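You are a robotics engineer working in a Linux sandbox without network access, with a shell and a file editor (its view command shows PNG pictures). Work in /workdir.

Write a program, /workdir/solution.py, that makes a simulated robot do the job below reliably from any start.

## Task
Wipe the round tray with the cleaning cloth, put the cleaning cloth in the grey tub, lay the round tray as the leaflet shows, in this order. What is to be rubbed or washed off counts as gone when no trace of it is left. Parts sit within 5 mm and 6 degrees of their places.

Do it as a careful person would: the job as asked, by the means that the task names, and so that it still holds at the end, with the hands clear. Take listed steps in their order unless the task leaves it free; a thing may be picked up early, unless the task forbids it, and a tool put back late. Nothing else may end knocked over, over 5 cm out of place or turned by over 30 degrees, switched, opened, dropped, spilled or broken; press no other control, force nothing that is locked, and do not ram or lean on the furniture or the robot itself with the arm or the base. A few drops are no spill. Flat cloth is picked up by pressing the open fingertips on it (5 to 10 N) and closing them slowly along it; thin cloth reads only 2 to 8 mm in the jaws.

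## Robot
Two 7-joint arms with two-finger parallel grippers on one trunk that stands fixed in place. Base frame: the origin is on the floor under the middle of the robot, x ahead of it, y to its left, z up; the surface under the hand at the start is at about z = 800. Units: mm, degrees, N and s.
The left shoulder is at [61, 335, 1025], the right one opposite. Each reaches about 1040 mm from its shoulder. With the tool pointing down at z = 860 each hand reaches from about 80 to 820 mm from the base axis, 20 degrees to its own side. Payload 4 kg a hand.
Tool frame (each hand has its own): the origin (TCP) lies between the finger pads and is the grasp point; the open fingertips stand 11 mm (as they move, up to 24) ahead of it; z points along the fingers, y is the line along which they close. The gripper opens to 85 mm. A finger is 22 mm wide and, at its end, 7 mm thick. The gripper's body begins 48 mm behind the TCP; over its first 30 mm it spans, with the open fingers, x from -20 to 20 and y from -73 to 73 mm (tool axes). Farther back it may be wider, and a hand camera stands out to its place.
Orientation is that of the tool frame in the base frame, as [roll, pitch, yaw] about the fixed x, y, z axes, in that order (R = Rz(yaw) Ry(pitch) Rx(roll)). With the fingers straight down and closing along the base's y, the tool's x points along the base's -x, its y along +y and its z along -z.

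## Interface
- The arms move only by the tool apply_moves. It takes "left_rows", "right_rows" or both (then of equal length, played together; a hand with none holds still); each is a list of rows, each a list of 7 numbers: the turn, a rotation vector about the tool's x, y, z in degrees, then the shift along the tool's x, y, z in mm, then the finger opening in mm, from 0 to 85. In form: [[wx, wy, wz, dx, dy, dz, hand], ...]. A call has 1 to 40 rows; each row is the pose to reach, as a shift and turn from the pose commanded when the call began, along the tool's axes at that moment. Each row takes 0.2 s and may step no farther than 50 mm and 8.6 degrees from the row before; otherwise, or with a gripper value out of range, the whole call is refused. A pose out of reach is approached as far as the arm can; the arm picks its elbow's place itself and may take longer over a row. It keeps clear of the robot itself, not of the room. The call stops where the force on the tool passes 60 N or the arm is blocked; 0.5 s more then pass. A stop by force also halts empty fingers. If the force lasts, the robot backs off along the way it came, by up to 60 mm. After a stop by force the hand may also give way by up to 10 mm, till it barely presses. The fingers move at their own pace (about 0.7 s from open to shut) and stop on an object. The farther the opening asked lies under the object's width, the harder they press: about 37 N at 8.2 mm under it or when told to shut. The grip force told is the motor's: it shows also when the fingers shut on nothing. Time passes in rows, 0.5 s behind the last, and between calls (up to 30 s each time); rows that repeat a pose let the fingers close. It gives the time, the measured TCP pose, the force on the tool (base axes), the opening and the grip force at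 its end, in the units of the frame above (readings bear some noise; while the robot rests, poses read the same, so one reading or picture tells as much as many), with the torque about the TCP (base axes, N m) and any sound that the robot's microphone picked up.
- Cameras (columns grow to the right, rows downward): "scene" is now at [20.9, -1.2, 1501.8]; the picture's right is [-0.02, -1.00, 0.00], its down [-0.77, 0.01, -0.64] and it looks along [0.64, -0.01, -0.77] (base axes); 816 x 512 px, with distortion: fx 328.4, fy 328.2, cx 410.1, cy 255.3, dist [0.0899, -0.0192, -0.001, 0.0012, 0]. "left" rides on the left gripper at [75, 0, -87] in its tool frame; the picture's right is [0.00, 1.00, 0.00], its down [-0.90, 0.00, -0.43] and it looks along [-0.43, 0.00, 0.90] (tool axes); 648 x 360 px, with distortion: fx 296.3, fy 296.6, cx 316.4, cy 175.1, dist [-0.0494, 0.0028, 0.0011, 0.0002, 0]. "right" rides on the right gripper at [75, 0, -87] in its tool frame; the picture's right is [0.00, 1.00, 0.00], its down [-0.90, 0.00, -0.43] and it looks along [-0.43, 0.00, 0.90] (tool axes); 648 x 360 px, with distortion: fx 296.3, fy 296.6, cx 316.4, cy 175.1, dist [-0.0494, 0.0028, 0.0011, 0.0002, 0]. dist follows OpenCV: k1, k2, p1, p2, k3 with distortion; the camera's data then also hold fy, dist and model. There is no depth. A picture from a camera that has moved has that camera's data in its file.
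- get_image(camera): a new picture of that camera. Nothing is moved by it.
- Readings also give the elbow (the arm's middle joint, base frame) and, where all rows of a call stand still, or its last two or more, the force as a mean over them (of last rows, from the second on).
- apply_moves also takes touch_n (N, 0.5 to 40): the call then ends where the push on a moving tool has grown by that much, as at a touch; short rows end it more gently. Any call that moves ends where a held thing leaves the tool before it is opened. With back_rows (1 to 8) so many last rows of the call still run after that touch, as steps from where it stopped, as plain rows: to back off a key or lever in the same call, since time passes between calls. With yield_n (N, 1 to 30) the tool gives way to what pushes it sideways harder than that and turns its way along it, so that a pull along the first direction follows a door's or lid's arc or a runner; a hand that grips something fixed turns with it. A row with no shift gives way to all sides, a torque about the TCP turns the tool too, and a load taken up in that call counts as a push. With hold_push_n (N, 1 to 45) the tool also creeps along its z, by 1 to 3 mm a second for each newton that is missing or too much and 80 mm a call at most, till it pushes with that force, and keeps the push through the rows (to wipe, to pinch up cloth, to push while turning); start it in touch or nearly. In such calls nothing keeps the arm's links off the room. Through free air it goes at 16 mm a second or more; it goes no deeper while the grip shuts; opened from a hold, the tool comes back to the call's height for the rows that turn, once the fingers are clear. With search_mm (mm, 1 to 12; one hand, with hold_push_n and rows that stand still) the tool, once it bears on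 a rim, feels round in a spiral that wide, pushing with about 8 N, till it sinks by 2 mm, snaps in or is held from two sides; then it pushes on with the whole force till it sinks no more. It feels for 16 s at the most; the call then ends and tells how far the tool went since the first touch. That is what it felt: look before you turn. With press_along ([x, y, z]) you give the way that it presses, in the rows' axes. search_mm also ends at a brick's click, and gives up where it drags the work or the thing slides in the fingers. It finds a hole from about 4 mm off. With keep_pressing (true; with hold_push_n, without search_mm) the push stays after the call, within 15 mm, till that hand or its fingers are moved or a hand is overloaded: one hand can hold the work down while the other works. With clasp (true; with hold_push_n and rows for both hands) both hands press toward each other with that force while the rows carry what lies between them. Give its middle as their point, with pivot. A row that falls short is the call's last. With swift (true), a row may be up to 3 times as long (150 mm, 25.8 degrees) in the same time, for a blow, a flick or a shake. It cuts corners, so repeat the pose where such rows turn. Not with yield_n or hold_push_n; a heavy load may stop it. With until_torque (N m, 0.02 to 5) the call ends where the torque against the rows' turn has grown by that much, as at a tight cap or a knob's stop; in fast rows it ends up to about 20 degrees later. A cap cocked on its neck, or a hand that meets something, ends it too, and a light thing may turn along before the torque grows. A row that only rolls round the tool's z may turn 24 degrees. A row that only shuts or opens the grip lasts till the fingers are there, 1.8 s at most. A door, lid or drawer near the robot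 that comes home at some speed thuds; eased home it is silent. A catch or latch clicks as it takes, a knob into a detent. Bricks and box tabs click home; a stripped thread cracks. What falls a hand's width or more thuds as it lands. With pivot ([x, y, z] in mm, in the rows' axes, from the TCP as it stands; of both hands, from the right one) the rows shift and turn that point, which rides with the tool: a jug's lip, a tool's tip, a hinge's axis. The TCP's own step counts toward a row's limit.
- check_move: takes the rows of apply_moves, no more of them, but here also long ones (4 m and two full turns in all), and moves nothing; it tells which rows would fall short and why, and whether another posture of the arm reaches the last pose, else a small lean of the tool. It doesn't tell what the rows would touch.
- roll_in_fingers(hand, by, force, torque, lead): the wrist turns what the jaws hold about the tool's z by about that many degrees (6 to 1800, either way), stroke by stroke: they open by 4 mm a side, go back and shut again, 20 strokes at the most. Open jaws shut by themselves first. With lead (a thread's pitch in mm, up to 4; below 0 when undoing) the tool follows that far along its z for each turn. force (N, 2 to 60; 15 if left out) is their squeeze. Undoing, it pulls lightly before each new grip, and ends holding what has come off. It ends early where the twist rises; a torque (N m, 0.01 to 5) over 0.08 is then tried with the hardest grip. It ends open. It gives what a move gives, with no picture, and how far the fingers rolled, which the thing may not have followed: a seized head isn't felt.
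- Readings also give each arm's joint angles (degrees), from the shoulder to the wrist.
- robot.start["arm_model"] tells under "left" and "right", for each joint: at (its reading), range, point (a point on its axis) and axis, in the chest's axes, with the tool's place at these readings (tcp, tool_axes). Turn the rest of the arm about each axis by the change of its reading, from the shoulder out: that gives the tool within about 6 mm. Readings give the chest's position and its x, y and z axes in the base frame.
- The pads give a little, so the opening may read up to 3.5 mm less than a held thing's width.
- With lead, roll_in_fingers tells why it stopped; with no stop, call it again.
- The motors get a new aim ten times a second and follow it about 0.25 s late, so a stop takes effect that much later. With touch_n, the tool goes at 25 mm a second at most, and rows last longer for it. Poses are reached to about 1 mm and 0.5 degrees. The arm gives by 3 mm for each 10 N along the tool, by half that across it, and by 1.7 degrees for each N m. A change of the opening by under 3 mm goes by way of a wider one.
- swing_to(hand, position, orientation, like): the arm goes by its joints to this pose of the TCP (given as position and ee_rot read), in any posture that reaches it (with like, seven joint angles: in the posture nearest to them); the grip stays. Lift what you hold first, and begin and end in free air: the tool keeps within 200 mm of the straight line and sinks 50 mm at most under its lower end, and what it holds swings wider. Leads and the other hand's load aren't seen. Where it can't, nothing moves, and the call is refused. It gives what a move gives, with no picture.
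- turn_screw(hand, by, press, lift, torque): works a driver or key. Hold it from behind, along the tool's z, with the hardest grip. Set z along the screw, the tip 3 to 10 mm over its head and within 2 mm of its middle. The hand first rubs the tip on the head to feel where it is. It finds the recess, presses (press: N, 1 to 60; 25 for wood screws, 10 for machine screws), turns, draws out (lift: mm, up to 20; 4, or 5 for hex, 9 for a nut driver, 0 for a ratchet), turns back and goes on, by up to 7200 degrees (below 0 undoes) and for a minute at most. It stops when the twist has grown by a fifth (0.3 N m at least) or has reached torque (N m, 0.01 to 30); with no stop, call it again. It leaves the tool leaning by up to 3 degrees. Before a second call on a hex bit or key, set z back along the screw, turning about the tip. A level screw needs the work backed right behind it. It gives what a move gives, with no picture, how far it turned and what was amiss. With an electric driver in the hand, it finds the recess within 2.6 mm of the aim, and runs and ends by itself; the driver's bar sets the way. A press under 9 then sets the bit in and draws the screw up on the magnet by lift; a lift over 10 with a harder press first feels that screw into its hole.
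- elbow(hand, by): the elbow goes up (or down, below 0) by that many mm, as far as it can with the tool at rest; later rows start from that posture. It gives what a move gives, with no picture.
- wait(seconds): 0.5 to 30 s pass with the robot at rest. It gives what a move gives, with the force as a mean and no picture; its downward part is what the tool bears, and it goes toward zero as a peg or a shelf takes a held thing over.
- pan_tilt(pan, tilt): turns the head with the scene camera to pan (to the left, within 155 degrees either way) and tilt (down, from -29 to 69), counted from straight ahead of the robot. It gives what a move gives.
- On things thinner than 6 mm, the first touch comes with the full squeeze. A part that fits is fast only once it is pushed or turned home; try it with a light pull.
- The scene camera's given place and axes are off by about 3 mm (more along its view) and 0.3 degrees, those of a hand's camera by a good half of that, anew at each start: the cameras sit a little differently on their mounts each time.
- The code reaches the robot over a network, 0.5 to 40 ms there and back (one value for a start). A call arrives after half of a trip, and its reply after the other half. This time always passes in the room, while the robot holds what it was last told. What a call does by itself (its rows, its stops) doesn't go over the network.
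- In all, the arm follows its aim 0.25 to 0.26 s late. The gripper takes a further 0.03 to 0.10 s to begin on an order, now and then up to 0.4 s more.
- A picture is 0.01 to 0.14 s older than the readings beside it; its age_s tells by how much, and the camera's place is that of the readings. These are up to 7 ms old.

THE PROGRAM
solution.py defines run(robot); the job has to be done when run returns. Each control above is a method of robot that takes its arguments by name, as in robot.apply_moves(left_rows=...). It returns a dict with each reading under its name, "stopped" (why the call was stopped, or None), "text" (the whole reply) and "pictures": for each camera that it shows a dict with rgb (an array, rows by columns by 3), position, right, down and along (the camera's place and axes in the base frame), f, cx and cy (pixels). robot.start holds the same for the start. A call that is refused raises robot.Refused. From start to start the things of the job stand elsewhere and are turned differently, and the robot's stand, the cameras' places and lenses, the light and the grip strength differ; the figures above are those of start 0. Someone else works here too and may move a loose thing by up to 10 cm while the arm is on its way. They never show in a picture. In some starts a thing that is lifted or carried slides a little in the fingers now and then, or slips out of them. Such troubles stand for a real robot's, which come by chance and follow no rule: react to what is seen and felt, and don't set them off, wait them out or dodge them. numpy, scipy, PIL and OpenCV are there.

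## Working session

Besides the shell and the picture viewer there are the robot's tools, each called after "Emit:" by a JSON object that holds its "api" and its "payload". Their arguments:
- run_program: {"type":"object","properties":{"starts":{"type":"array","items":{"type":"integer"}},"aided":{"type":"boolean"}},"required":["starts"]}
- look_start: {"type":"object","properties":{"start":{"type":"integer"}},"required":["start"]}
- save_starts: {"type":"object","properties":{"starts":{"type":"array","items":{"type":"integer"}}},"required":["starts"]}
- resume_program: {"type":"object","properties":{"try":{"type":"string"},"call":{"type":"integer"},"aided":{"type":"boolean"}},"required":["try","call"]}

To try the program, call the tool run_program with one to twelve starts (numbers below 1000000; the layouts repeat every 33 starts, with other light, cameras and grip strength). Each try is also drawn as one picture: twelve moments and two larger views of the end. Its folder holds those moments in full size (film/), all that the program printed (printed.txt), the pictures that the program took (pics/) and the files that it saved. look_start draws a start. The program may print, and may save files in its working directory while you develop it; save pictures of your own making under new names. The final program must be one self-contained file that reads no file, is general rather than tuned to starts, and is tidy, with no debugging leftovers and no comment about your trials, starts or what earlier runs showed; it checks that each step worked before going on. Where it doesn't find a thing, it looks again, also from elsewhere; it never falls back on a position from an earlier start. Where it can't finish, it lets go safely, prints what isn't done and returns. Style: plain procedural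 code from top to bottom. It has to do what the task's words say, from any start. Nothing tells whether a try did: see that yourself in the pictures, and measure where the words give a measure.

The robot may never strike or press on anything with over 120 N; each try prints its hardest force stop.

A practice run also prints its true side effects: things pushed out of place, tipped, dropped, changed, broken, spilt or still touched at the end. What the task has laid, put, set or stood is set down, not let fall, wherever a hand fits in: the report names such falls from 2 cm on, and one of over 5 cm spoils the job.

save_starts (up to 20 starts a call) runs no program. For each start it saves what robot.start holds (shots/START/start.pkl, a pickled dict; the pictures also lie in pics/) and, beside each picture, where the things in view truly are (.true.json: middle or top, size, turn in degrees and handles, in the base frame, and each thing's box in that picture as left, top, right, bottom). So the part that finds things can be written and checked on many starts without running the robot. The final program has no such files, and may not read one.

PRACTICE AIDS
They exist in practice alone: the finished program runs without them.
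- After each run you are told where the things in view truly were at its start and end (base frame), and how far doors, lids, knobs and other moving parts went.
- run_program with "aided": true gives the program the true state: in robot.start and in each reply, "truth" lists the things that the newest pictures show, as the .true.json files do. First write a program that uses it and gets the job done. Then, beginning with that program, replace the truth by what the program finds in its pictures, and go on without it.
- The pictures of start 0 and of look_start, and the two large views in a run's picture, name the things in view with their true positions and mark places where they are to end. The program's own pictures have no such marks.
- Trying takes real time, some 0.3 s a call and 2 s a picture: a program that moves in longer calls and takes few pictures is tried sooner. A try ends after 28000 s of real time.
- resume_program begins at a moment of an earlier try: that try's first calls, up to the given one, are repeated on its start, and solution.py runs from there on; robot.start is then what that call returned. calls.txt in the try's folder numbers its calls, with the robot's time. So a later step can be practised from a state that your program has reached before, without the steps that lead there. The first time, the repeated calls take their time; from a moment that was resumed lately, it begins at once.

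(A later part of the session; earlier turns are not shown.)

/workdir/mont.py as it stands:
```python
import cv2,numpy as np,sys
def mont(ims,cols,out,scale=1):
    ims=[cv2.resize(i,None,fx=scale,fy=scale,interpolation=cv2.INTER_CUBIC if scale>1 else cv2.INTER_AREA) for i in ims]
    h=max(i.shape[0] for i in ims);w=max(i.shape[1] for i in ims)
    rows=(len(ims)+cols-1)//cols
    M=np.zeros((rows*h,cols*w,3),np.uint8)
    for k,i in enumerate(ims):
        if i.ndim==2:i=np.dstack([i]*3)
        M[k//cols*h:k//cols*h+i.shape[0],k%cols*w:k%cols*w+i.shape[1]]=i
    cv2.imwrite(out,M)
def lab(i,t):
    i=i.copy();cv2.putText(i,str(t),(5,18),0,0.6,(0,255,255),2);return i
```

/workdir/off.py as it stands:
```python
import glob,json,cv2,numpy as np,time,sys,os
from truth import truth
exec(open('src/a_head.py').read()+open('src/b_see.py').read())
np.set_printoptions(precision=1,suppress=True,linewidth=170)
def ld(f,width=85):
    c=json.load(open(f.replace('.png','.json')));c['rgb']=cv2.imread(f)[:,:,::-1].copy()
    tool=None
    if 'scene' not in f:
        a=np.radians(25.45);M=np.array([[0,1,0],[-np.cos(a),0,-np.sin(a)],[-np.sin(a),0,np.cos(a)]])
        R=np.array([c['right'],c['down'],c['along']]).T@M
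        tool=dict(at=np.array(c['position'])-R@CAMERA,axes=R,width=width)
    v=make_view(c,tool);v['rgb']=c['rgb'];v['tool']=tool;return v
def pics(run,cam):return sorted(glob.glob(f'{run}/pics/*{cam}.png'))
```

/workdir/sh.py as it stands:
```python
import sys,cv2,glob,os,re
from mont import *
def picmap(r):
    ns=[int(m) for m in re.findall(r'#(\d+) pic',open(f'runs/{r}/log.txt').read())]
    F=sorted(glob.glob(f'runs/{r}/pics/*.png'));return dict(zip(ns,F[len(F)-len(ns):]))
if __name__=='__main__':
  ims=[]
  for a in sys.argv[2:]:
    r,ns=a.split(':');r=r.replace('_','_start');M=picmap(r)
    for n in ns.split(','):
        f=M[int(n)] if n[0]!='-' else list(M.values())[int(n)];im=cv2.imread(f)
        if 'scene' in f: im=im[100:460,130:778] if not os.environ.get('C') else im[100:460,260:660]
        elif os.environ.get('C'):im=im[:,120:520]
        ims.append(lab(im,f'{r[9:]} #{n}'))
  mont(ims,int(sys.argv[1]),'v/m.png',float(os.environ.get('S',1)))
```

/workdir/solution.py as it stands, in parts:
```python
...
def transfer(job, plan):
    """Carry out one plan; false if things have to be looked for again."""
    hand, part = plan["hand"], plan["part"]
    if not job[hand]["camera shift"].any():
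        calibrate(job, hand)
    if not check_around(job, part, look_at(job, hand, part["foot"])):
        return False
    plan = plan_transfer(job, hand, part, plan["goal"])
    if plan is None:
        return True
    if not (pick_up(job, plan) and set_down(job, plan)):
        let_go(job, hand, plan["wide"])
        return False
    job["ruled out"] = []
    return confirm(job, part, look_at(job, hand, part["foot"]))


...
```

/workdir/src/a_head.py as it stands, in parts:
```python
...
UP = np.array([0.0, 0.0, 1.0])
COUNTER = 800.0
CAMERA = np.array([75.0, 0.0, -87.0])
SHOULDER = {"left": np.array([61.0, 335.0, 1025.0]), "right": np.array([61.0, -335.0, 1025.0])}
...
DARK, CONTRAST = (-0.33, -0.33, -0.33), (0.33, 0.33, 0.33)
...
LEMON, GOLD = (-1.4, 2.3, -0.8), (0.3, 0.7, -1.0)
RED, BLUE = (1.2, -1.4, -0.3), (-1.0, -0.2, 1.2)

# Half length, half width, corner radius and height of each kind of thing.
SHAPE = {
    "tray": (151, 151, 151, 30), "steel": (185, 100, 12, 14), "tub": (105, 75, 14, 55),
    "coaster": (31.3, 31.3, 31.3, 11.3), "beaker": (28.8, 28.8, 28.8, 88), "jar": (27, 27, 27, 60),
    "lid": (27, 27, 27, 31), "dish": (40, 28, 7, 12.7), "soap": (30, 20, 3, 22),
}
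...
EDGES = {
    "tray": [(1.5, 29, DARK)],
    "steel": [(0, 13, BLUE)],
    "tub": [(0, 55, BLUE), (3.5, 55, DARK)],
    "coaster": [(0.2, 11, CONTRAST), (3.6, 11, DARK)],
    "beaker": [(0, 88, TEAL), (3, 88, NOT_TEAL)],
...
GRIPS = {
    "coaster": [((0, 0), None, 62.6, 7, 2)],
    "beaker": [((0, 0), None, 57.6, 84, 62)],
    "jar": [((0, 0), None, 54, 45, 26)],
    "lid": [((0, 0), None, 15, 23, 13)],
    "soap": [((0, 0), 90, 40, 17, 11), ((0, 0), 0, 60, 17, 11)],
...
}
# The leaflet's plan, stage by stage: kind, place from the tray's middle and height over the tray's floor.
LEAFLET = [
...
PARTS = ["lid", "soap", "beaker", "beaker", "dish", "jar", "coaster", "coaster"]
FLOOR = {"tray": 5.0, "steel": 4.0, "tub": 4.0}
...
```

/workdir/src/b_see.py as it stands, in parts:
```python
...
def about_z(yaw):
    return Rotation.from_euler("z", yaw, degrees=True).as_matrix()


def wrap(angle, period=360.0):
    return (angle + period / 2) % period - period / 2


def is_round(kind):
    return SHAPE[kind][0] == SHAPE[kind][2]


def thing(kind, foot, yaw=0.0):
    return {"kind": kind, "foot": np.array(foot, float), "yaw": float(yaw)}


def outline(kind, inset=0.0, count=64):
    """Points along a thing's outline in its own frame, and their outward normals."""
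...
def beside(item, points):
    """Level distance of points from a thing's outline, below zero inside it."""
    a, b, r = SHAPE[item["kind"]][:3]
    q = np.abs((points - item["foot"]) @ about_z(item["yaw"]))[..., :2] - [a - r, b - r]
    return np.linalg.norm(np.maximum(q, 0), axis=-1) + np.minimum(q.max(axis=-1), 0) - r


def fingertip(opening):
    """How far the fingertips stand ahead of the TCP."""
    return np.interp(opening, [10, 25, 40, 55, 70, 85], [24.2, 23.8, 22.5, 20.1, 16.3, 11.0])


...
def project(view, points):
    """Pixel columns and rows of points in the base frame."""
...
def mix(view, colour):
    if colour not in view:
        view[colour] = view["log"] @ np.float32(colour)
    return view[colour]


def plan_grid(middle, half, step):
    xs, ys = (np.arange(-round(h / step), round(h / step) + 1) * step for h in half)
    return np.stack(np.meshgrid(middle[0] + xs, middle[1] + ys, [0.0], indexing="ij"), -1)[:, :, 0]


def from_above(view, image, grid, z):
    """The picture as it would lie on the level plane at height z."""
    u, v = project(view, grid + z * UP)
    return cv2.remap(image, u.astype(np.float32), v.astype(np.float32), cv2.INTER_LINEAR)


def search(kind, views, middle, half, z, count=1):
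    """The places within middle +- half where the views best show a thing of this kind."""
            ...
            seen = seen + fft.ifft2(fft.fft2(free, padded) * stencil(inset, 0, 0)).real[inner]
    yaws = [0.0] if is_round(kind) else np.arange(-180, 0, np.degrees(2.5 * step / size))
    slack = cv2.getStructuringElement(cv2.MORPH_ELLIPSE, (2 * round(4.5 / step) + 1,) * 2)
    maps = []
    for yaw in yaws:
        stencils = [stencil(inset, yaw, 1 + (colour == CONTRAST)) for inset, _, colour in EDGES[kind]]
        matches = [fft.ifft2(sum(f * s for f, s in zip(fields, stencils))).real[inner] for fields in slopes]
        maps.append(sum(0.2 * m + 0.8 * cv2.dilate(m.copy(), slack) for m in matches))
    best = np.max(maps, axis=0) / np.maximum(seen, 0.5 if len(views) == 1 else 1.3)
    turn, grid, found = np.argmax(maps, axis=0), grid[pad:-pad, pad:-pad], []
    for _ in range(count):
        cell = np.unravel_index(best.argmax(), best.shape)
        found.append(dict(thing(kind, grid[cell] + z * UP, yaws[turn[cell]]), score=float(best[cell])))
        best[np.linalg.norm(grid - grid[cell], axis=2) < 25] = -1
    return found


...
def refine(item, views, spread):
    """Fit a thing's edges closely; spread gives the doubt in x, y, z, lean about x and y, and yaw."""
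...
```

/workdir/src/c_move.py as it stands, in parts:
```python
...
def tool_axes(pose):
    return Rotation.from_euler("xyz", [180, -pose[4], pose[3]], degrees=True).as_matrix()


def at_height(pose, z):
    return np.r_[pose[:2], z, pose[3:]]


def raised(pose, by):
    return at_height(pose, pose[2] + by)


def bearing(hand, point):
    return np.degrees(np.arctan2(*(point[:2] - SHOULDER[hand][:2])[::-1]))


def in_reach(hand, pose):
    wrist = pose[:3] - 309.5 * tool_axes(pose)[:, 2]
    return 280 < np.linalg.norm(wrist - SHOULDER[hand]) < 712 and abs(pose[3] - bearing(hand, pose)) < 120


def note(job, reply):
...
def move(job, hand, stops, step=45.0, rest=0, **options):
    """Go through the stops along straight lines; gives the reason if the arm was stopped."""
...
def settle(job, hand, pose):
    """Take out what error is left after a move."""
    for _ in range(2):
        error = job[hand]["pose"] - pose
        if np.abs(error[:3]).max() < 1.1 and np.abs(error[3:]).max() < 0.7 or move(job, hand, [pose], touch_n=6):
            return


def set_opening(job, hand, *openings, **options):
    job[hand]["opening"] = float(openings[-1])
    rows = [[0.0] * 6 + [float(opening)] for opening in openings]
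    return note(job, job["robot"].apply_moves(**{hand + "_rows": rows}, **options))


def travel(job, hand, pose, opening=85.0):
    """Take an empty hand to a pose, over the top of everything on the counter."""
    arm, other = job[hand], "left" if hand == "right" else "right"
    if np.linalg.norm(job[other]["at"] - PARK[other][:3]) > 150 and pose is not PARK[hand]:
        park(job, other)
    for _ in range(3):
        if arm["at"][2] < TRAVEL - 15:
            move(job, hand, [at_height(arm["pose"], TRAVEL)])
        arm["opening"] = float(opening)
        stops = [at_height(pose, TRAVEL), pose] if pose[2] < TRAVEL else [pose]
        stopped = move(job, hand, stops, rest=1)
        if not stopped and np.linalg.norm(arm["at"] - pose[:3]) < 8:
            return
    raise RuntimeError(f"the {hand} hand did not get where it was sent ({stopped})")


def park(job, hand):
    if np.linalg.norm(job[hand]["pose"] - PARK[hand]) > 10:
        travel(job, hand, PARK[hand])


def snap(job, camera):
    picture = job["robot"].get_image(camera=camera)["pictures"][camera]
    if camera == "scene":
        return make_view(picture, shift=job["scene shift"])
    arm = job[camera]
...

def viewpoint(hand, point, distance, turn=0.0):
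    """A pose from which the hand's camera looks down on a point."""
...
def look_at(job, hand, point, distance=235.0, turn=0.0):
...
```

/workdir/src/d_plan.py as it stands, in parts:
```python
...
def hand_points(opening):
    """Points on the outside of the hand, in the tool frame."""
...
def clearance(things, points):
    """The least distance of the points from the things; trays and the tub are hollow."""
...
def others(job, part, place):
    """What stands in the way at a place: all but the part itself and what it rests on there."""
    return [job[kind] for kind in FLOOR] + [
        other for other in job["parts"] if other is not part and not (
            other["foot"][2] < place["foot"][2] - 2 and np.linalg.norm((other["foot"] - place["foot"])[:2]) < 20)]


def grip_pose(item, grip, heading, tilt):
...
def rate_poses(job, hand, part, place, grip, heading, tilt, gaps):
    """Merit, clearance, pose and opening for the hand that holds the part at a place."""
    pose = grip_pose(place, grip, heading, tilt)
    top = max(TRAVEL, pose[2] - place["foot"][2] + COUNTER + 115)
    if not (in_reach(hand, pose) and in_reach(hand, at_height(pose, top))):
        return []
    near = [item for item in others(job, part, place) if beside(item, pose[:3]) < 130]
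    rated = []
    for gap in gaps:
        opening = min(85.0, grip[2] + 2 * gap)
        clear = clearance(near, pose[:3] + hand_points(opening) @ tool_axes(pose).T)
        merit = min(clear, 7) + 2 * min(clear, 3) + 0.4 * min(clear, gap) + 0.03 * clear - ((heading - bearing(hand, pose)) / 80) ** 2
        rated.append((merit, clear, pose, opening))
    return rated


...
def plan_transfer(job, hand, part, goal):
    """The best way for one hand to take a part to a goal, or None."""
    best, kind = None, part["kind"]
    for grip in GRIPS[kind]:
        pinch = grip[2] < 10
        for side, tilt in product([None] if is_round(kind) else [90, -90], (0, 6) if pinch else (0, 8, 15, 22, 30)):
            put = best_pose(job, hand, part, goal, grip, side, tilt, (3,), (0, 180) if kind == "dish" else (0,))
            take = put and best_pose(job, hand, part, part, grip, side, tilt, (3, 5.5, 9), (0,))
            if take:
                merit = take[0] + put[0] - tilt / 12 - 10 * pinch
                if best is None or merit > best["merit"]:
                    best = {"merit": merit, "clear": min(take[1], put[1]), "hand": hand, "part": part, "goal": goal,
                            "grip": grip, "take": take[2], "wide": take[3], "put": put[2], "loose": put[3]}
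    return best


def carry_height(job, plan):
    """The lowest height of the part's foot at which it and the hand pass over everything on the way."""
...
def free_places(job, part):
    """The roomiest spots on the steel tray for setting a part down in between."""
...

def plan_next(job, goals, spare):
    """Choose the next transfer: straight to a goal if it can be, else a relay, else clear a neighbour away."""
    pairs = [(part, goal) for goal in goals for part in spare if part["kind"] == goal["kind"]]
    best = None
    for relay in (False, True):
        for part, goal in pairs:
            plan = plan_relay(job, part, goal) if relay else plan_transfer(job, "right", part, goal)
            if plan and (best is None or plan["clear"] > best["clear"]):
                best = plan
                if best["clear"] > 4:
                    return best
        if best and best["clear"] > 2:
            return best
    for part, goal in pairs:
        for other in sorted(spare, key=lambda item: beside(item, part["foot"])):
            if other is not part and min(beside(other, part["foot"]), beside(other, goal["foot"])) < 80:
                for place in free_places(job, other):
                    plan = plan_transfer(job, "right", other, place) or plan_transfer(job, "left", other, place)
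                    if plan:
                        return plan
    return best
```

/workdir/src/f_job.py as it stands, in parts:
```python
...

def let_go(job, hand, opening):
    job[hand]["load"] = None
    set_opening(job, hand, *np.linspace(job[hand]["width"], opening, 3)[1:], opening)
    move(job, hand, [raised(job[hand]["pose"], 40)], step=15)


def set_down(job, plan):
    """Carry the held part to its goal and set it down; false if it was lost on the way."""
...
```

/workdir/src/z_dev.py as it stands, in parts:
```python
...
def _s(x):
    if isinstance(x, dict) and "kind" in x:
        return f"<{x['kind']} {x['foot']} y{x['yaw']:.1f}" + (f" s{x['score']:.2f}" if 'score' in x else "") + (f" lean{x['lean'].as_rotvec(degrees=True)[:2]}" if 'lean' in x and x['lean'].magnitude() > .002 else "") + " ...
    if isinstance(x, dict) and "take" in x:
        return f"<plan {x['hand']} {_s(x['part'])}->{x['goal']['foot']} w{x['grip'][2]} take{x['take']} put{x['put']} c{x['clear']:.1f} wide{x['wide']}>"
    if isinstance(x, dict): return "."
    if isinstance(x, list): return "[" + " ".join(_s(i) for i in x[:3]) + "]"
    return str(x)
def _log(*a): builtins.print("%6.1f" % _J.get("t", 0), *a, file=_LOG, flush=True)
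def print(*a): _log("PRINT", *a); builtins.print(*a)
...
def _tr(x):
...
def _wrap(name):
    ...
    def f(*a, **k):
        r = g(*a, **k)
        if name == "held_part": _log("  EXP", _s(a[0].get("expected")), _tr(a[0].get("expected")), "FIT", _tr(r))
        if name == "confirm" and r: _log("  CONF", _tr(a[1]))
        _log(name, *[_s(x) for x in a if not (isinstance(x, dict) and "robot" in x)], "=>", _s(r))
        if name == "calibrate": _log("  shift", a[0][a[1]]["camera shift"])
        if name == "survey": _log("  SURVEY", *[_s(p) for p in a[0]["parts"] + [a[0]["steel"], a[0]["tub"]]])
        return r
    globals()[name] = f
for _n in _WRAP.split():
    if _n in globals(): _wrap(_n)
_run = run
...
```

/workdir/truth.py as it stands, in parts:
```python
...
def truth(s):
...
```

```bash
cd /workdir && cp -r src src_v1 && python - <<'E'
import re
p='src/a_head.py';s=open(p).read()
s=s.replace('''RED, BLUE = (1.2, -1.4, -0.3), (-1.0, -0.2, 1.2)
''','''RED, BLUE, PINK = (1.2, -1.4, -0.3), (-1.0, -0.2, 1.2), (1.0, -1.6, 0.6)
FAINT, CLEAR = 0.35, 0.55
''')
a=s.index("# The leaflet's plan");b=s.index('PARTS = ')
s=s[:a]+'''# The leaflet's plan, stage by stage: kind and place from the round tray's middle.
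LEAFLET = [
    [("jar", -50, -55), ("dish", -50, 40), ("coaster", 50, 46), ("coaster", 50, -46)],
    [("lid", -50, -55), ("soap", -50, 40)],
    [("beaker", 50, 46), ("beaker", 50, -46)],
]
LEAFLET_YAW = -90.0
# What a part rests on when it is laid, and how far over that thing's foot.
RESTS_ON = {"lid": "jar", "soap": "dish", "beaker": "coaster"}
SEAT = {"lid": 52.7, "soap": 5.0, "beaker": 5.0}
'''+s[b:]
open(p,'w').write(s)

p='src/b_see.py';s=open(p).read()
s=s.replace('''def fingertip(opening):''','''def apart(item, other):
    """Level distance between two things."""
    return np.linalg.norm((item["foot"] - other["foot"])[:2])


def askew(item, other):
    """The turn between two things, as far as their shape shows it."""
    return 0.0 if is_round(item["kind"]) else wrap(item["yaw"] - other["yaw"], 180)


def fingertip(opening):''')
s=s.replace('''    best = np.max(maps, axis=0) / np.maximum(seen, 0.5 if len(views) == 1 else 1.3)''','''    best = np.max(maps, axis=0) / np.maximum(cv2.dilate(seen, slack), 0.5 if len(views) == 1 else 1.3)''')
s+='''

def along_ray(item, view, z):
    """The thing's foot if it stands at height z and still shows at the same spot in the view."""
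    ray = item["foot"] + EDGES[item["kind"]][0][1] * UP - view["position"]
    return item["foot"] + ray * (z - item["foot"][2]) / ray[2]
'''
open(p,'w').write(s)
E
cat > src/e_find.py <<'E'


# ---------------------------------------------------------------- finding things

def support(job, item):
    """The part that a thing rests on at its place, or None."""
    return next((part for part in job["parts"] if part["kind"] == RESTS_ON.get(item["kind"]) and apart(part, item) < 12), None)


def on_top(job, part):
    """The part that rests on this one, or None."""
    return next((other for other in job["parts"] if support(job, other) is part), None)


def on_tray(job, item):
    return beside(job["tray"], item["foot"]) < 0


def level(job, item):
    """The height at which a part's foot rests at its place."""
    if support(job, item) is not None:
        return support(job, item)["foot"][2] + SEAT[item["kind"]]
    return COUNTER + max([FLOOR[kind] for kind in FLOOR if beside(job[kind], item["foot"]) < 0], default=0)


def in_view(view, item):
    """The share of a thing's top edge that the picture can show."""
    u, v = project(view, item["foot"] + outline(item["kind"])[0] @ about_z(item["yaw"]).T + SHAPE[item["kind"]][3] * UP)
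    return map_coordinates(view["free"], [v, u], order=1).mean()


def confirm(job, part, view):
    """Fit a known part anew in a close view; gives how well it shows there, or 0 if it is gone."""
    rough = search(part["kind"], [view], part["foot"], (12, 12), part["foot"][2])[0]
    if rough["score"] < CLEAR:
        return rough["score"] if rough["score"] > FAINT and apart(rough, part) < 6 else 0
    fine = refine(rough, [view], (1.5, 1.5, 2, 0, 0, 2))
    part.update(foot=along_ray(fine, view, level(job, fine)), yaw=part["yaw"] + askew(fine, part))
    return rough["score"]


def follow(item, view):
    """A tray or the tub as the view shows it, at its old place or near it; None if it does not show."""
    rough = search(item["kind"], [view], item["foot"], (110, 110), COUNTER)[0]
    fine = max((refine(guess, [view], (2, 2, 0, 0, 0, 1)) for guess in (item, rough)), key=lambda fit: fit["score"])
    return fine if fine["score"] > 0.45 else None


def look_closely(job, hand, part):
    """Look down on a part and fit it anew; gives the view, or None if the part is gone."""
    best, shown = None, 0
    for turn in (0, 50, -50):
        if shown < CLEAR and viewpoint(hand, part["foot"], 235, turn) is not None:
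            view = look_at(job, hand, part["foot"], turn=turn)
            score = confirm(job, part, view)
            if score > shown:
                best, shown = view, score
    if best is None:
        job["parts"] = [other for other in job["parts"] if other is not part]
        job["ruled out"].append(part)
    return best


def read_print(soap, view):
    """Set the soap's yaw so that its print reads upright: the upper line of it is the bolder one."""
    grid = soap["foot"] + plan_grid((0, 0), (23, 14), 0.5) @ about_z(soap["yaw"]).T
    flat = from_above(view, mix(view, DARK), grid, SHAPE["soap"][3])
    ink = (flat - cv2.morphologyEx(flat, cv2.MORPH_OPEN, np.ones((15, 15), np.uint8))).mean(axis=0)
    if ink[8:28].sum() > ink[29:49].sum():
        soap["yaw"] += 180


def look_at_tray(job):
    return look_at(job, "right", job["tray"]["foot"], 335)


def find_tray(job):
    """Find the round tray from the head, then closely from the right hand."""
    for pan in (None, -15, 15, 0):
        park(job, "right")
        if pan is not None:
            note(job, job["robot"].pan_tilt(pan=pan, tilt=48))
        for rough in search("tray", [snap(job, "scene")], (650, 0), (300, 550), COUNTER, 2):
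            if rough["score"] > 0.5 and viewpoint("right", rough["foot"], 335) is not None:
                job["tray"] = follow(rough, look_at(job, "right", rough["foot"], 335))
                if job["tray"]:
                    if apart(job["tray"], rough) < 15:
                        job["scene shift"] = job["scene shift"] + job["tray"]["foot"] - rough["foot"]
                    return
    raise RuntimeError("the round tray was not found")


def measure_tray(job):
    """Fit the round tray in three close views; what is on it has moved with it."""
    laid, before = [part for part in job["parts"] if on_tray(job, part)], job["tray"]
    job["tray"] = follow(before, look_at_tray(job))
    if job["tray"] is None:
        find_tray(job)
    views = [look_at(job, "right", job["tray"]["foot"] + [x, y, 0], 245) for x, y in ((-50, -50), (40, 0), (-50, 45))]
    job["tray"] = refine(job["tray"], views, (2, 2, 0, 0, 0, 0))
    if apart(job["tray"], before) > 3:
        for part in laid:
            part["foot"] = part["foot"] + job["tray"]["foot"] - before["foot"]


def inspect_tray(job, view):
    """See that the round tray and the parts on it are where they were; false if a part is gone."""
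    seen = follow(job["tray"], view)
    if seen is None or apart(seen, job["tray"]) > 4.5:
        measure_tray(job)
        view = look_at_tray(job)
    count = len(job["parts"])
    for part in [part for part in job["parts"] if on_tray(job, part) and on_top(job, part) is None]:
        seen = dict(part)
        if in_view(view, part) > 0.7 and (not confirm(job, seen, view) or max(apart(seen, part), abs(askew(seen, part))) > 3):
            look_closely(job, "right", part)
    return len(job["parts"]) == count


def find_parts(job, views):
    """Add the parts that the views show to those known on the round tray; gives the kinds still missing."""
    middle, wanted = job["tray"]["foot"], list(PARTS)
    job["parts"] = [part for part in job["parts"] if on_tray(job, part)]
    for part in job["parts"]:
        wanted.remove(part["kind"])
    for kind in dict.fromkeys(wanted):
        found = search(kind, views, middle + [-150, 270, 0], (310, 500), COUNTER + 2, 12)
        for base in job["parts"]:
            if base["kind"] == RESTS_ON.get(kind) and on_top(job, base) is None:
                found += search(kind, views, base["foot"], (8, 8), base["foot"][2] + SEAT[kind])
        for rough in sorted(found, key=lambda item: -item["score"]):
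            taken = job["parts"] + [item for item in job["ruled out"] if item["kind"] == kind]
            free = all(apart(item, rough) > 42 or item is support(job, rough) for item in taken)
            in_basin = rough["foot"][0] > middle[0] - 50 and beside(job["tray"], rough["foot"]) > 60
            if kind in wanted and free and not in_basin and rough["score"] > (0.3 if kind == "beaker" else 0.48):
                rough["foot"][2] = level(job, rough)
                job["parts"].append(dict(rough, tries=0))
                wanted.remove(kind)
    return wanted


def survey(job):
    """Find the steel tray, the tub and all parts not yet laid, with all three cameras."""
    middle = job["tray"]["foot"]
    for shift in ((0, 0), (-40, -90), (40, 70)):
        park(job, "left")
        park(job, "right")
        views = [snap(job, "scene")]
        for hand, y in (("left", 540), ("right", middle[1] + 200 + shift[1])):
            travel(job, hand, np.array([middle[0] - 370 + shift[0], y, 1094, 0, 18]))
            views.append(snap(job, hand))
        if job["parts"]:
            views.append(look_at_tray(job))
        for kind in ("steel", "tub"):
            rough = search(kind, views, middle + [-280, 170, 0], (150, 400), COUNTER)[0]
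            if rough["score"] > FAINT:
                job[kind] = refine(rough, views[2:3], (3, 3, 0, 0, 0, 1.5))
        missing = [kind for kind in ("steel", "tub") if job[kind] is None] or find_parts(job, views)
        job["just surveyed"] = True
        if not missing:
            return
        job["ruled out"] = job["ruled out"][-1:] if shift == (0, 0) else []
    if job["steel"] is None or job["tub"] is None:
        raise RuntimeError("the grey tub or the steel tray was not found")


def calibrate(job, hand):
    """See one round part from three sides to learn how the hand's camera sits on its mount."""
    turns = (-80, 0, 80)
    for part in sorted(job["parts"], key=lambda item: abs(np.linalg.norm(item["foot"] - SHOULDER[hand]) - 520)):
        if is_round(part["kind"]) and all(viewpoint(hand, part["foot"], 235, turn) is not None for turn in turns):
            rows, seen = [], []
            for turn in turns:
                view = look_at(job, hand, part["foot"], turn=turn)
                rough = search(part["kind"], [view], part["foot"], (15, 15), part["foot"][2])[0]
                if rough["score"] < CLEAR:
                    break
                seen += list(refine(rough, [view], (1.5, 1.5, 4, 0, 0, 0))["foot"] - part["foot"])
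                rows += list(np.c_[np.eye(3)[:, :2], -job[hand]["axes"]])
            else:
                answer = np.linalg.lstsq(np.array(rows), np.array(seen), rcond=None)[0]
                if np.abs(np.array(rows) @ answer - seen).max() < 2.5 and np.abs(answer[2:]).max() < 9:
                    job[hand]["camera shift"] = answer[2:]
                    return
E
cat > src/f_wipe.py <<'E'


# ---------------------------------------------------------------- wiping

def cloth_points(job, view, z):
    """Where the cloth shows on the level plane at height z: brighter than the round tray, or pinker than the rest."""
    grid, eye = plan_grid(job["tray"]["foot"] + [-130, 50, 0], (290, 240), 2), view["position"]
    colour = cv2.GaussianBlur(from_above(view, view["log"], grid, z), (0, 0), 0.8)
    free = from_above(view, view["free"], grid, z) > 0.9
    for part in job["parts"]:
        if part["kind"] == "lid":
            free &= beside(part, eye + (grid - eye) * (eye[2] - part["foot"][2] - 10) / (eye[2] - z)) > 8
    rim = beside(job["tray"], eye + (grid - eye) * (eye[2] - COUNTER - SHAPE["tray"][3]) / (eye[2] - z))
    bright, pink = colour.max(axis=2), colour @ np.float32(PINK)
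    pink = pink > np.median(pink[free & (rim > 5)]) + 0.085
    bright = bright > (np.percentile(bright[free & (rim < 0)], 35) + 0.45 if (free & (rim < 0)).any() else 0)
    cloth = free & np.where(rim < -8, bright, pink & (bright | (rim > 5)))
    cloth = cv2.morphologyEx(cloth.astype(np.uint8), cv2.MORPH_OPEN, np.ones((7, 7), np.uint8))
    count, labels = cv2.connectedComponents(cv2.dilate(cloth, np.ones((7, 7), np.uint8)))
    largest = np.bincount(labels[cloth > 0], minlength=count).argmax()
    return grid[(labels == largest) & (cloth > 0)]


def find_cloth(job):
    """The cloth's points, looked for on the round tray, at the tub and beside them."""
    for kind, shift in (("tray", (0, 0, 0)), ("tub", (30, 0, 0)), ("tray", (-170, 150, 0))):
        view = look_at(job, "right", job[kind]["foot"] + shift, 335)
        if not any(shift[1:]):
            job[kind] = follow(job[kind], view) or job[kind]
        points = cloth_points(job, view, COUNTER + 15)
        if len(points) > 600:
            return points
    raise RuntimeError("the cloth was not found")


def plan_pinch(job, points):
    """A pose and opening near the cloth's middle at which the fingers meet nothing else."""
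    middle, things = points.mean(axis=0), [job[kind] for kind in FLOOR] + job["parts"]
    spots = sorted(points[::23], key=lambda point: np.linalg.norm(point - middle))
    for spot, opening, heading in product([middle] + spots, (85, 55, 35), (0, 45, -45, 90, -90)):
        pose = np.r_[spot[:2], COUNTER + 8 + fingertip(opening), heading, 10]
        if in_reach("right", pose) and clearance(things, pose[:3] + hand_points(opening) @ tool_axes(pose).T) > 3:
            return pose, opening
    raise RuntimeError("the fingers cannot get at the cloth")


def holds_cloth(job):
    return job["right"]["opening"] == 0 and 1.5 < job["right"]["width"] < 45


def fetch_cloth(job):
    """Press the open fingertips on the cloth and close them slowly along it, unless it is in the hand already."""
    arm = job["right"]
    for _ in range(5):
        if holds_cloth(job):
            return
        if arm["opening"] == 0:
            let_go(job, "right", 60)
        pose, opening = plan_pinch(job, find_cloth(job))
        travel(job, "right", raised(pose, 50), opening)
        move(job, "right", [raised(pose, -8)], touch_n=4)
        for _ in range(6):
            if not set_opening(job, "right", *np.arange(arm["width"] - 4.7, 0, -4.7), 0, 0, 0, 0, hold_push_n=8):
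                break
        move(job, "right", [raised(arm["pose"], 30)], step=15, rest=1)
    if not holds_cloth(job):
        raise RuntimeError("the cloth could not be picked up")


def carry_cloth(job, pose):
    """Take the cloth to a pose, high enough for it to hang free on the way; false if it is lost."""
    arm = job["right"]
    over_tray = max(beside(job["tray"], arm["at"]), beside(job["tray"], pose[:3])) < 0
    height = max(pose[2], arm["at"][2], COUNTER + (60 if over_tray else 175 if arm["width"] > 9 else 260))
    for _ in range(3):
        stopped = move(job, "right", [at_height(arm["pose"], height), at_height(pose, height), pose], step=35, rest=2)
        if not stopped or not holds_cloth(job):
            return holds_cloth(job)
    raise RuntimeError(f"the cloth could not be carried ({stopped})")


def rub(job, rings):
    """Rub the cloth round the tray's floor in rings; false if it leaves the fingers."""
    arm, middle = job["right"], job["tray"]["foot"][:2] - [3, 0]
    if carry_cloth(job, np.r_[middle + [rings[0], 0], COUNTER + 62, 0, 20]):
        move(job, "right", [at_height(arm["pose"], COUNTER + 26)], touch_n=3)
    for index, radius in enumerate(rings):
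        if holds_cloth(job):
            angles = np.linspace(0, 2 * np.pi, max(9, int(radius * 0.23)) + 1) * (-1) ** index
            stops = [np.r_[middle + radius * np.array([np.cos(a), np.sin(a)]), arm["at"][2], 0, 20] for a in angles]
            move(job, "right", stops, step=30, hold_push_n=6, press_along=(-UP @ arm["axes"]).tolist())
    return holds_cloth(job)


def count_specks(job, view):
    """Count the small bright points on the tray's floor."""
    grid = plan_grid(job["tray"]["foot"], (128, 128), 0.7)
    flat, free = (from_above(view, image, grid, COUNTER + FLOOR["tray"]) for image in (mix(view, CONTRAST), view["free"]))
    floor = (free > 0.9) & (beside(job["tray"], grid) < -25)
    around = cv2.dilate(flat, cv2.circle(np.zeros((11, 11), np.uint8), (5, 5), 5, 1))
    specks = (flat - around > 0.06) & (around < np.median(flat[floor]) + 0.35) & floor
    return cv2.connectedComponents(specks.astype(np.uint8))[0] - 1


def tray_is_clean(job):
    """Look at the tray past both sides of the cloth in the hand."""
    specks = 0
    for x, y in ((-10, 105), (-10, -105), (-90, -105), (-90, 105)):
        pose = np.r_[job["tray"]["foot"] + [x, y, 235], 0, 25]
        pose[:3] -= tool_axes(pose) @ CAMERA
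        if not carry_cloth(job, pose):
            return False
        view = snap(job, "right")
        job["tray"] = follow(job["tray"], view) or job["tray"]
        specks += count_specks(job, view)
    return specks < 3


def wipe_tray(job):
    """Wipe until no speck shows; false if some still do."""
    for rings in ((25, 55, 80, 99, 92, 67, 40, 12), (10, 35, 62, 88, 102, 96, 75, 48)) * 3:
        fetch_cloth(job)
        if rub(job, rings) and tray_is_clean(job):
            return True
    return False


def lower_cloth(job):
    """Lay the cloth in the hand on the floor of the tub."""
    above = np.r_[job["tub"]["foot"][:2], COUNTER + 175, wrap(job["tub"]["yaw"] + 90, 180), 0]
    for _ in range(3):
        if not carry_cloth(job, at_height(above, max(above[2], job["right"]["at"][2]))):
            return
        job["tub"] = follow(job["tub"], snap(job, "right")) or job["tub"]
        above[:2], above[3] = job["tub"]["foot"][:2], wrap(job["tub"]["yaw"] + 90, 180)
        if np.linalg.norm((job["right"]["at"] - above[:3])[:2]) < 10:
            break
    move(job, "right", [at_height(above, job["right"]["at"][2]), at_height(above, COUNTER + 85)], step=25)
    move(job, "right", [at_height(above, COUNTER + 26)], touch_n=3)
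    let_go(job, "right", 60)


def cloth_to_tub(job):
    """Put the cloth in the tub, and again if any of it shows on or beyond the rim."""
    for _ in range(4):
        fetch_cloth(job)
        lower_cloth(job)
        if job["right"]["opening"] == 0:
            let_go(job, "right", 60)
        view = look_at(job, "right", job["tub"]["foot"], 280)
        job["tub"] = follow(job["tub"], view) or job["tub"]
        points = cloth_points(job, view, COUNTER + SHAPE["tub"][3])
        if len(points) > 400 and (beside(job["tub"], points) > -2).sum() < 10:
            return
    raise RuntimeError("the cloth does not lie inside the tub")
E
cat > src/g_lay.py <<'E'


# ---------------------------------------------------------------- laying

def holds(job, hand):
    return job[hand]["load"] is not None and job[hand]["width"] > job[hand]["opening"] + 1.5


def check_around(job, hand, part):
    """Fit a part and its neighbours anew; false if one of them is no longer there."""
    view = look_closely(job, hand, part)
    if view is None:
        return False
    if part["kind"] == "soap":
        read_print(part, view)
    job["steel"] = refine(job["steel"], [view], (1.5, 1.5, 0, 0, 0, 0.4))
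    for item in job["parts"]:
        if item is not part and not on_tray(job, item) and in_view(view, item) > 0.7:
            near = beside(item, part["foot"]) < 100
            if not confirm(job, item if near else dict(item), view) and not job["just surveyed"]:
                return False
    return True


def pick_up(job, plan):
    """Grip the part of a plan; false if it has moved or is not in the fingers afterwards."""
    hand, part, grip = plan["hand"], plan["part"], plan["grip"]
    arm, overlap = job[hand], SHAPE[part["kind"]][3] - grip[4]
    travel(job, hand, raised(plan["take"], overlap + 25), plan["wide"])
    before = dict(part)
    if not confirm(job, part, snap(job, hand)) or max(apart(part, before), abs(askew(part, before))) > 5:
        return False
    take = grip_pose(part, grip, plan["take"][3] + askew(part, before), plan["take"][4])
    if move(job, hand, [raised(take, overlap + 8)], touch_n=4):
        return False
    settle(job, hand, raised(take, overlap + 8))
    move(job, hand, [take], touch_n=4)
    if arm["at"][2] < take[2] + 3:
        settle(job, hand, take)
    elif part["kind"] == "lid" and arm["at"][2] < take[2] + 9:
        part["foot"] = part["foot"] + (arm["at"][2] - take[2]) * UP
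    else:
        return False
    set_opening(job, hand, *[max(grip[2] - 12, 0)] * 3)
    if not max(grip[2] - 4.5, 1.5) < arm["width"] < grip[2] + 4:
        return False
    plan["take"], arm["load"] = arm["pose"].copy(), plan
    return True


def carry(job, plan, pose):
    """Lift the held part and take it to a pose; false if it is lost on the way."""
    hand, height = plan["hand"], plan["height"]
    for _ in range(3):
        if not holds(job, hand):
            return False
        height = max(height, job[hand]["at"][2])
        stopped = move(job, hand, [at_height(job[hand]["pose"], height), at_height(pose, height), pose], step=30, rest=1)
        if not stopped:
            return holds(job, hand)
        height += 25
    raise RuntimeError(f"the {plan['part']['kind']} could not be carried ({stopped})")


def held_part(job, plan):
    """Where the part in the fingers is now; the hand's camera shows whether it has slid."""
    arm, part = job[plan["hand"]], plan["part"]
    turn = arm["pose"][3] - plan["take"][3]
    gripped = thing(part["kind"], arm["at"] + about_z(turn) @ (part["foot"] - plan["take"][:3]), part["yaw"] + turn)
    view = snap(job, plan["hand"])
    rough = search(part["kind"], [view], gripped["foot"], (18, 18), gripped["foot"][2])[0]
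    if rough["score"] < 0.45:
        return gripped
    seen = refine(rough, [view], (1.5, 1.5, 3, 0, 0, 2))
    foot = seen["foot"] if seen["foot"][2] < gripped["foot"][2] - 2.5 else along_ray(seen, view, gripped["foot"][2])
    if np.linalg.norm(foot - gripped["foot"]) < 2.5:
        foot = (foot + gripped["foot"]) / 2
    return thing(part["kind"], foot, gripped["yaw"] + askew(seen, gripped))


def set_down(job, plan):
    """Carry the held part to its goal and lower it till it bears; false if it is lost or finds no seat."""
    hand, part, goal = plan["hand"], plan["part"], plan["goal"]
    arm, leeway = job[hand], 9 if support(job, goal) is None else 4
    move(job, hand, [raised(plan["take"], 15)], step=8)
    if not carry(job, plan, raised(plan["put"], 20)):
        return False
    for attempt in range(4):
        held = held_part(job, plan)
        turn = askew(goal, held)
        put = np.r_[goal["foot"] + about_z(turn) @ (arm["at"] - held["foot"]), arm["pose"][3] + turn, arm["pose"][4]]
        settle(job, hand, raised(put, 12))
        touched = move(job, hand, [raised(put, -9)], step=3, touch_n=3)
        error = arm["at"] - put[:3]
        if not holds(job, hand):
            return False
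        if touched and np.linalg.norm(error[:2]) < 1.8 + 0.4 * attempt and error[2] < leeway:
            part.update(foot=goal["foot"] + error * [1, 1, 0], yaw=goal["yaw"], tries=part["tries"] + on_tray(job, goal))
            return True
        move(job, hand, [at_height(arm["pose"], max(put[2], arm["at"][2]) + 14)], rest=1)
    return False


def put_back(job, hand):
    """Set a part that is still in the fingers down where it was taken."""
    plan = job[hand]["load"]
    if holds(job, hand) and carry(job, plan, raised(plan["take"], 25)):
        move(job, hand, [raised(plan["take"], -9)], step=3, touch_n=3)


def transfer(job, plan):
    """Carry out one plan; false if things have to be looked for again."""
    hand, part = plan["hand"], plan["part"]
    if not job[hand]["camera shift"].any():
        calibrate(job, hand)
    if not check_around(job, hand, part):
        return False
    plan = plan_transfer(job, hand, part, plan["goal"])
    if plan is None:
        return True
    plan["height"] = carry_height(job, plan) + plan["take"][2] - part["foot"][2]
    if not (pick_up(job, plan) and set_down(job, plan)):
        job["failed grips"].append(plan["take"])
        put_back(job, hand)
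        let_go(job, hand, plan["wide"])
        if on_tray(job, part):
            look_closely(job, hand, part)
        inspect_tray(job, look_at_tray(job))
        return False
    let_go(job, hand, plan["loose"])
    job["just surveyed"] = False
    view = look_closely(job, hand, part)
    return view is not None and (not on_tray(job, part) or inspect_tray(job, view))


def what_is_left(job):
    """The empty places of the leaflet's first unfinished stage, and the parts that are not in a place."""
    spare, first = list(job["parts"]), []
    for stage in LEAFLET:
        empty = []
        for kind, x, y in stage:
            goal = thing(kind, job["tray"]["foot"] + [x, y, 0], LEAFLET_YAW)
            if support(job, goal) is not None:
                goal["foot"] = 0.3 * goal["foot"] + 0.7 * support(job, goal)["foot"]
            goal["foot"][2] = level(job, goal)
            rest = [part for part in spare if part["kind"] != kind
                    or max(apart(part, goal), abs(askew(part, goal)) - 1) > min(2.6 + 0.5 * part["tries"], 4.6)]
            if len(rest) == len(spare):
                empty.append(goal)
            spare = rest
        first = first or empty
    return first, spare


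def lay_tray(job):
    """Lay the parts stage by stage, until a last look shows them all in their places."""
    measure_tray(job)
    setbacks = 0
    for _ in range(45):
        goals, spare = what_is_left(job)
        if goals:
            plan = plan_next(job, goals, spare)
            fine = plan is not None and transfer(job, plan)
            setbacks += 3 * (plan is None)
        else:
            fine = inspect_tray(job, look_at_tray(job))
            if fine and not what_is_left(job)[0]:
                return
        if not fine:
            setbacks += 1
            if setbacks > 14:
                break
            survey(job)
    raise RuntimeError("not in place: " + ", ".join(goal["kind"] for goal in what_is_left(job)[0]))


# ---------------------------------------------------------------- the job

def give_up(job):
    """Set down what the hands hold and take them clear."""
    for hand in SHOULDER:
        if holds(job, hand):
            put_back(job, hand)
        elif hand == "right" and holds_cloth(job):
            move(job, hand, [at_height(job[hand]["pose"], COUNTER + 26)], touch_n=3)
        let_go(job, hand, min(85, job[hand]["width"] + 15))
    for hand in SHOULDER:
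        park(job, hand)


def run(robot):
    job = {"robot": robot, "scene shift": np.zeros(3), "tray": None, "steel": None, "tub": None,
           "parts": [], "ruled out": [], "failed grips": [], "just surveyed": False}
    for hand, heading in (("left", -180), ("right", 180)):
        job[hand] = {"pose": np.array([0.0, 0, 0, heading, 0]), "opening": 85.0, "camera shift": np.zeros(3), "load": None}
    note(job, robot.start)
    left = ["wipe the round tray", "put the cloth in the grey tub", "lay the round tray"]
    try:
        park(job, "left")
        find_tray(job)
        survey(job)
        calibrate(job, "right")
        if not wipe_tray(job):
            print("Not done: specks still show on the round tray.")
        left.pop(0)
        cloth_to_tub(job)
        left.pop(0)
        lay_tray(job)
        left.pop(0)
        park(job, "right")
    except (RuntimeError, robot.Refused) as trouble:
        print(f"Not done: {'; '.join(left) or 'take the hands clear'} ({trouble}).")
        try:
            give_up(job)
        except (RuntimeError, robot.Refused) as trouble:
            print(f"The hands are not clear ({trouble}).")
E
git mv 2>/dev/null; rm src/f_job.py
python - <<'E'
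p='/workdir/src/c_move.py';s=open(p).read()
s=s.replace('''def travel(job, hand''','''def let_go(job, hand, opening):
    job[hand]["load"] = None
    set_opening(job, hand, *np.linspace(job[hand]["width"], opening, 3)[1:], opening)
    move(job, hand, [raised(job[hand]["pose"], 40)], step=15)


def travel(job, hand''')
open(p,'w').write(s)
p='/workdir/src/d_plan.py';s=open(p).read()
s=s.replace('''other["foot"][2] < place["foot"][2] - 2 and np.linalg.norm((other["foot"] - place["foot"])[:2]) < 20)]''','''other["foot"][2] < place["foot"][2] - 2 and apart(other, place) < 20)]''')
s=s.replace('''    rated = []
    for gap in gaps:
        opening = min(85.0, grip[2] + 2 * gap)
        clear = clearance(near, pose[:3] + hand_points(opening) @ tool_axes(pose).T)
        merit = min(clear, 7) + 2 * min(clear, 3) + 0.4 * min(clear, gap) + 0.03 * clear - ((heading - bearing(hand, pose)) / 80) ** 2
        rated.append((merit, clear, pose, opening))
''','''    failures = sum(np.linalg.norm((pose - failed) * [1, 1, 1, 0.4, 1]) < 12 for failed in job["failed grips"])
    cost, rated = ((heading - bearing(hand, pose)) / 80) ** 2 + 4 * failures, []
    for gap in gaps:
        opening = min(85.0, grip[2] + 2 * gap)
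        clear = clearance(near, pose[:3] + hand_points(opening) @ tool_axes(pose).T)
        rated.append((min(clear, 7) + 2 * min(clear, 3) + 0.4 * min(clear, gap) + 0.03 * clear - cost, clear, pose, opening))
''')
s=s.replace('''def plan_next(job, goals, spare):
    """Choose the next transfer: straight to a goal if it can be, else a relay, else clear a neighbour away."""
    pairs = [(part, goal) for goal in goals for part in spare if part["kind"] == goal["kind"]]
    best = None
''','''def plan_aside(job, part):
    """A way to get a part out of the way, or None."""
    for place in free_places(job, part):
        plan = plan_transfer(job, "right", part, place) or plan_transfer(job, "left", part, place)
        if plan:
            return plan
    return None


def plan_next(job, goals, spare):
    """Choose the next transfer: straight to a goal if it can be, else a relay, else clear a neighbour away."""
    pairs = [(part, goal) for goal in goals for part in spare if part["kind"] == goal["kind"]]
    pairs.sort(key=lambda pair: apart(*pair) > 30)
    best = None
    for part, _ in pairs:
        if on_top(job, part) is not None:
            return plan_aside(job, on_top(job, part))
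''')
s=s.replace('''            if other is not part and min(beside(other, part["foot"]), beside(other, goal["foot"])) < 80:
                for place in free_places(job, other):
                    plan = plan_transfer(job, "right", other, place) or plan_transfer(job, "left", other, place)
                    if plan:
                        return plan
''','''            if other is not part and min(beside(other, part["foot"]), beside(other, goal["foot"])) < 80:
                plan = plan_aside(job, other)
                if plan:
                    return plan
''')
s=s.replace('''    best, kind = None, part["kind"]
    for grip in GRIPS[kind]:''','''    best, kind = None, part["kind"]
    if clearance(others(job, part, goal), goal["foot"] + outline(kind)[0] @ about_z(goal["yaw"]).T + UP) < 1:
        return None
    for grip in GRIPS[kind]:''')
open(p,'w').write(s)
p='/workdir/src/z_dev.py';s=open(p).read()
s=s.replace('''        if name == "held_part": _log("  EXP", _s(a[0].get("expected")), _tr(a[0].get("expected")), "FIT", _tr(r))
''','''        if name == "held_part":
            arm, pl = a[0][a[1]["hand"]], a[1]; tn = arm["pose"][3] - pl["take"][3]
            ex = thing(r["kind"], arm["at"] + about_z(tn) @ (pl["part"]["foot"] - pl["take"][:3]), pl["part"]["yaw"] + tn)
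            _log("  EXP", _s(ex), _tr(ex), "FIT", _tr(r), "SLID", r["foot"] - ex["foot"], round(askew(r, ex), 1))
        if name == "follow" and r: _log("  CONF", _tr(r))
        if name == "measure_tray": _log("  MEAS", _s(a[0]["tray"]), _tr(a[0]["tray"]))
        if name in ("cloth_points", "find_cloth"): _log(name, len(r), r.mean(0) if len(r) else "", "tub", beside(a[0]["tub"], r).max() if len(r) else ""); return r
        if name == "look_closely": _log(name, _s(a[2]), "=>", r is not None); return r
''')
s=s.replace('''    if isinstance(x, list): return''','''    if isinstance(x, float): return f"{x:.2f}"
    if isinstance(x, (list, tuple)): return''')
open(p,'w').write(s)
E
cat > build.sh <<'E'
#!/bin/bash
cd /workdir; cat src/[a-g]_*.py > solution.py
if [ "$1" = dev ]; then echo '_WRAP="confirm follow look_closely measure_tray inspect_tray survey calibrate find_cloth cloth_points plan_pinch count_specks plan_next pick_up held_part set_down put_back carry_height transfer"' >> solution.py; cat src/z_dev.py >> solution.py; [ -n "$2" ] && cat $2 >> solution.py; fi
python -c "import ast;ast.parse(open('solution.py').read())" && wc -l solution.py
E
./build.sh; python -m pyflakes solution.py 2>&1 | head; cat t4.py; cat t1.py | head -40
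```

```text
1119 solution.py
python3.13: No module named pyflakes
from off import *
exec(open('src/c_move.py').read()+open('src/d_plan.py').read())
import base
print=__builtins__.print
assert np.allclose(tool_axes([0,0,0,30,20]),base.ori(30,20))
for s in map(int,sys.argv[1:]):
    T=[thing(t['kind'],t['p'],t['yaw']) for t in truth(s)];t0=time.time()
    job={t['kind']:t for t in T if t['kind'] in FLOOR};job['parts']=[t for t in T if t['kind'] in GRIPS]
    spare=list(job['parts']);line=f'{s:2d} '
    for stage in LEAFLET:
        goals=[thing(k,job['tray']['foot']+[x,y,z+5],-90) for k,x,y,z in stage]
        for n in range(10):
            if not goals:break
            p=plan_next(job,goals,spare)
            if p is None:line+='FAIL ';break
            fin=any(p['goal'] is g for g in goals)
            line+=('' if fin else p['hand'][0].upper()+'>')+p['part']['kind'][:2]+('P' if p['grip'][2]<10 else '')+' t%d h%d/%d c%.0f|'%(p['take'][4],p['take'][3],p['put'][3],p['clear'])
            p['part'].update(p['goal'])
            if fin:goals=[g for g in goals if g is not p['goal']];spare=[x for x in spare if x is not p['part']]
    print(line,'%.0fs'%(time.time()-t0),flush=True)
from off import *
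for s in [0,2,4,5,9,11,15,19,21,26,27,31]:
    run=f'runs/010_start{s}';T=truth(s);t0=time.time()
    sc=ld(pics(run,'scene')[1]);V=[sc,ld(pics(run,'left')[1]),ld(pics(run,'right')[2])]
    c=search('tray',[sc],(650,0),(350,600),800,2);line=f'{s:2d} '
    def rep(k,F):
        tt=[t for t in T if t['kind']==k];o=f'{k} '
        for f in F:
            d=min(np.linalg.norm((f['foot']-t['p'])[:2]) for t in tt)
            o+=('%.2f'%f['score'])[1:]+('(%d)'%d if d<14 else '* ')
        return o+' '
    line+=rep('tray',c);c=c[0]['foot']
    for k in SHAPE:
        if k=='tray':continue
        line+=rep(k,search(k,V,(c[0]-270,c[1]+250),(180,480),802,3 if k in('coaster','beaker') else 2))
    print(line,'%.0fs'%(time.time()-t0),flush=True)
```

```bash
cd /workdir && python - <<'E'
p='src/e_find.py';s=open(p).read()
s=s.replace('def find_parts(job, views):','def find_parts(job, views, least):')
s=s.replace('''            taken = job["parts"] + [item for item in job["ruled out"] if item["kind"] == kind]
            free = all(apart(item, rough) > 42 or item is support(job, rough) for item in taken)
            in_basin = rough["foot"][0] > middle[0] - 50 and beside(job["tray"], rough["foot"]) > 60
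            if kind in wanted and free and not in_basin and rough["score"] > (0.3 if kind == "beaker" else 0.48):
''','''            taken = any(apart(part, rough) < 42 and part is not support(job, rough) for part in job["parts"])
            mistaken = any(apart(item, rough) < 10 and item["kind"] == kind for item in job["ruled out"])
            in_basin = rough["foot"][0] > middle[0] - 50 and beside(job["tray"], rough["foot"]) > 60
            if kind in wanted and not (taken or mistaken or in_basin) and rough["score"] > least - 0.1 * (kind == "beaker"):
''')
s=s.replace('''    for shift in ((0, 0), (-40, -90), (40, 70)):''','''    for shift, least in (((0, 0), 0.48), ((-40, -90), 0.44), ((40, 70), 0.38)):''')
s=s.replace('or find_parts(job, views)\n','or find_parts(job, views, least)\n')
s=s.replace('''        job["ruled out"] = job["ruled out"][-1:] if shift == (0, 0) else []
''','')
s=s.replace('''    if job["steel"] is None or job["tub"] is None:''','''    job["ruled out"] = []
    if job["steel"] is None or job["tub"] is None:''')
open(p,'w').write(s)
p='src/d_plan.py';s=open(p).read()
s=s.replace('''    if clearance(others(job, part, goal), goal["foot"] + outline(kind)[0] @ about_z(goal["yaw"]).T + UP) < 1:''','''    footprint = np.r_[outline(kind)[0], outline(kind)[0] / 2] @ about_z(goal["yaw"]).T
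    if clearance(others(job, part, goal), goal["foot"] + footprint) < 1:''')
open(p,'w').write(s)
p='src/g_lay.py';s=open(p).read()
s=s.replace('and error[2] < leeway:','and abs(error[2]) < leeway:')
open(p,'w').write(s)
E
./build.sh
cat > t12.py <<'E'
from off import *
exec(open('solution.py').read())
import re
from sh import picmap
for s in (33,37,38,41,42,44,48,52):
    r=f'014_start{s}';M=picmap(r);L=open(f'runs/{r}/log.txt').read()
    sh=np.array(re.search(r'shift \[([^\]]*)\]',L)[1].split(),float)
    T=[thing(t['kind'],t['p'],t['yaw']) for t in truth(s%33)]
    job={t['kind']:t for t in T if t['kind'] in FLOOR};job['parts']=[t for t in T if t['kind'] in GRIPS]
    def V(n,w):
        v=ld(M[n],w);v['position']=v['position']+v['tool']['axes']@sh;return v
    o=[]
    for n in [k for k in M if 30<k<45]:
        f=follow(job['tray'],V(n,13));o.append(f and ((f['foot']-job['tray']['foot'])[:2].round(1).tolist(),round(f['score'],2)))
    f=follow(dict(job['tub'],foot=job['tub']['foot']+[40,-60,0]),V(45,13))
    p=cloth_points(job,V(21,85),815);q=cloth_points(job,V(51,85),855)
    print(s,o,'tub',(f['foot']-job['tub']['foot'])[:2],'\n   cloth',len(p),p.mean(0)-job['tray']['foot'],plan_pinch(job,p),len(q),beside(job['tub'],q).max().round(),'none:',len(cloth_points(job,V(53,85),815)),cloth_points(job,V(53,85),815)[:1])
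E
python t12.py; grep -h -A1 'touch_n=3' runs/014_start{33,41}/log.txt | grep -v '^--' | cut -c1-130 | head -8
```

```text
1120 solution.py
  70.8   #27 r n1 touch_n=3 [ 765.2 -194.2  837. ] w 13.1 f [-0.2 -0.5  1.8] q [-146  -64 -121   64  -59   58   21] stopped in row
  73.4   #28 r n10 hold_push_n=6 [ 763.5 -198.3  835.8] w 13.1 f [-1.5 -1.2  5.7] q [-146  -64 -120   64  -60   58   22] 
 114.3   #47 r n1 touch_n=3 [ 518.  -261.1  835.9] w 13.1 f [ 0.2 -1.3  2.6] q [-134  -56 -107   99  -57   71   43] stopped in row
 116.2   #48 r n4 [ 516.7 -261.9  835. ] w 60.0 f [-0.4 -0.2 -1.2] q [-134  -56 -107   99  -57   71   44] 
 141.3   #66 r n8 touch_n=3 [ 687.9 -251.2  854.7] w 53.9 f [-0.2  0.2  1. ] q [-141  -55 -116   97  -86   50   71] stopped in row
 141.3   #67 pic right
 168.4   #84 r n8 touch_n=3 [ 784.7 -150.7  827.2] w 62.1 f [-1.  -0.4 -0.2] q [-154  -60 -145   60  -41   48   22] stopped in row
 168.4   #85 pic rightTraceback (most recent call last):
  File "/workdir/t12.py", line 17, in <module>
    print(s,o,'tub',(f['foot']-job['tub']['foot'])[:2],'\n   cloth',len(p),p.mean(0)-job['tray']['foot'],plan_pinch(job,p),len(q),beside(job['tub'],q).max().round(),'none:',len(cloth_points(job,V(53,85),815)),cloth_points(job,V(53,85),815)[:1])
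                     ~^^^^^^^^
TypeError: 'NoneType' object is not subscriptable
```

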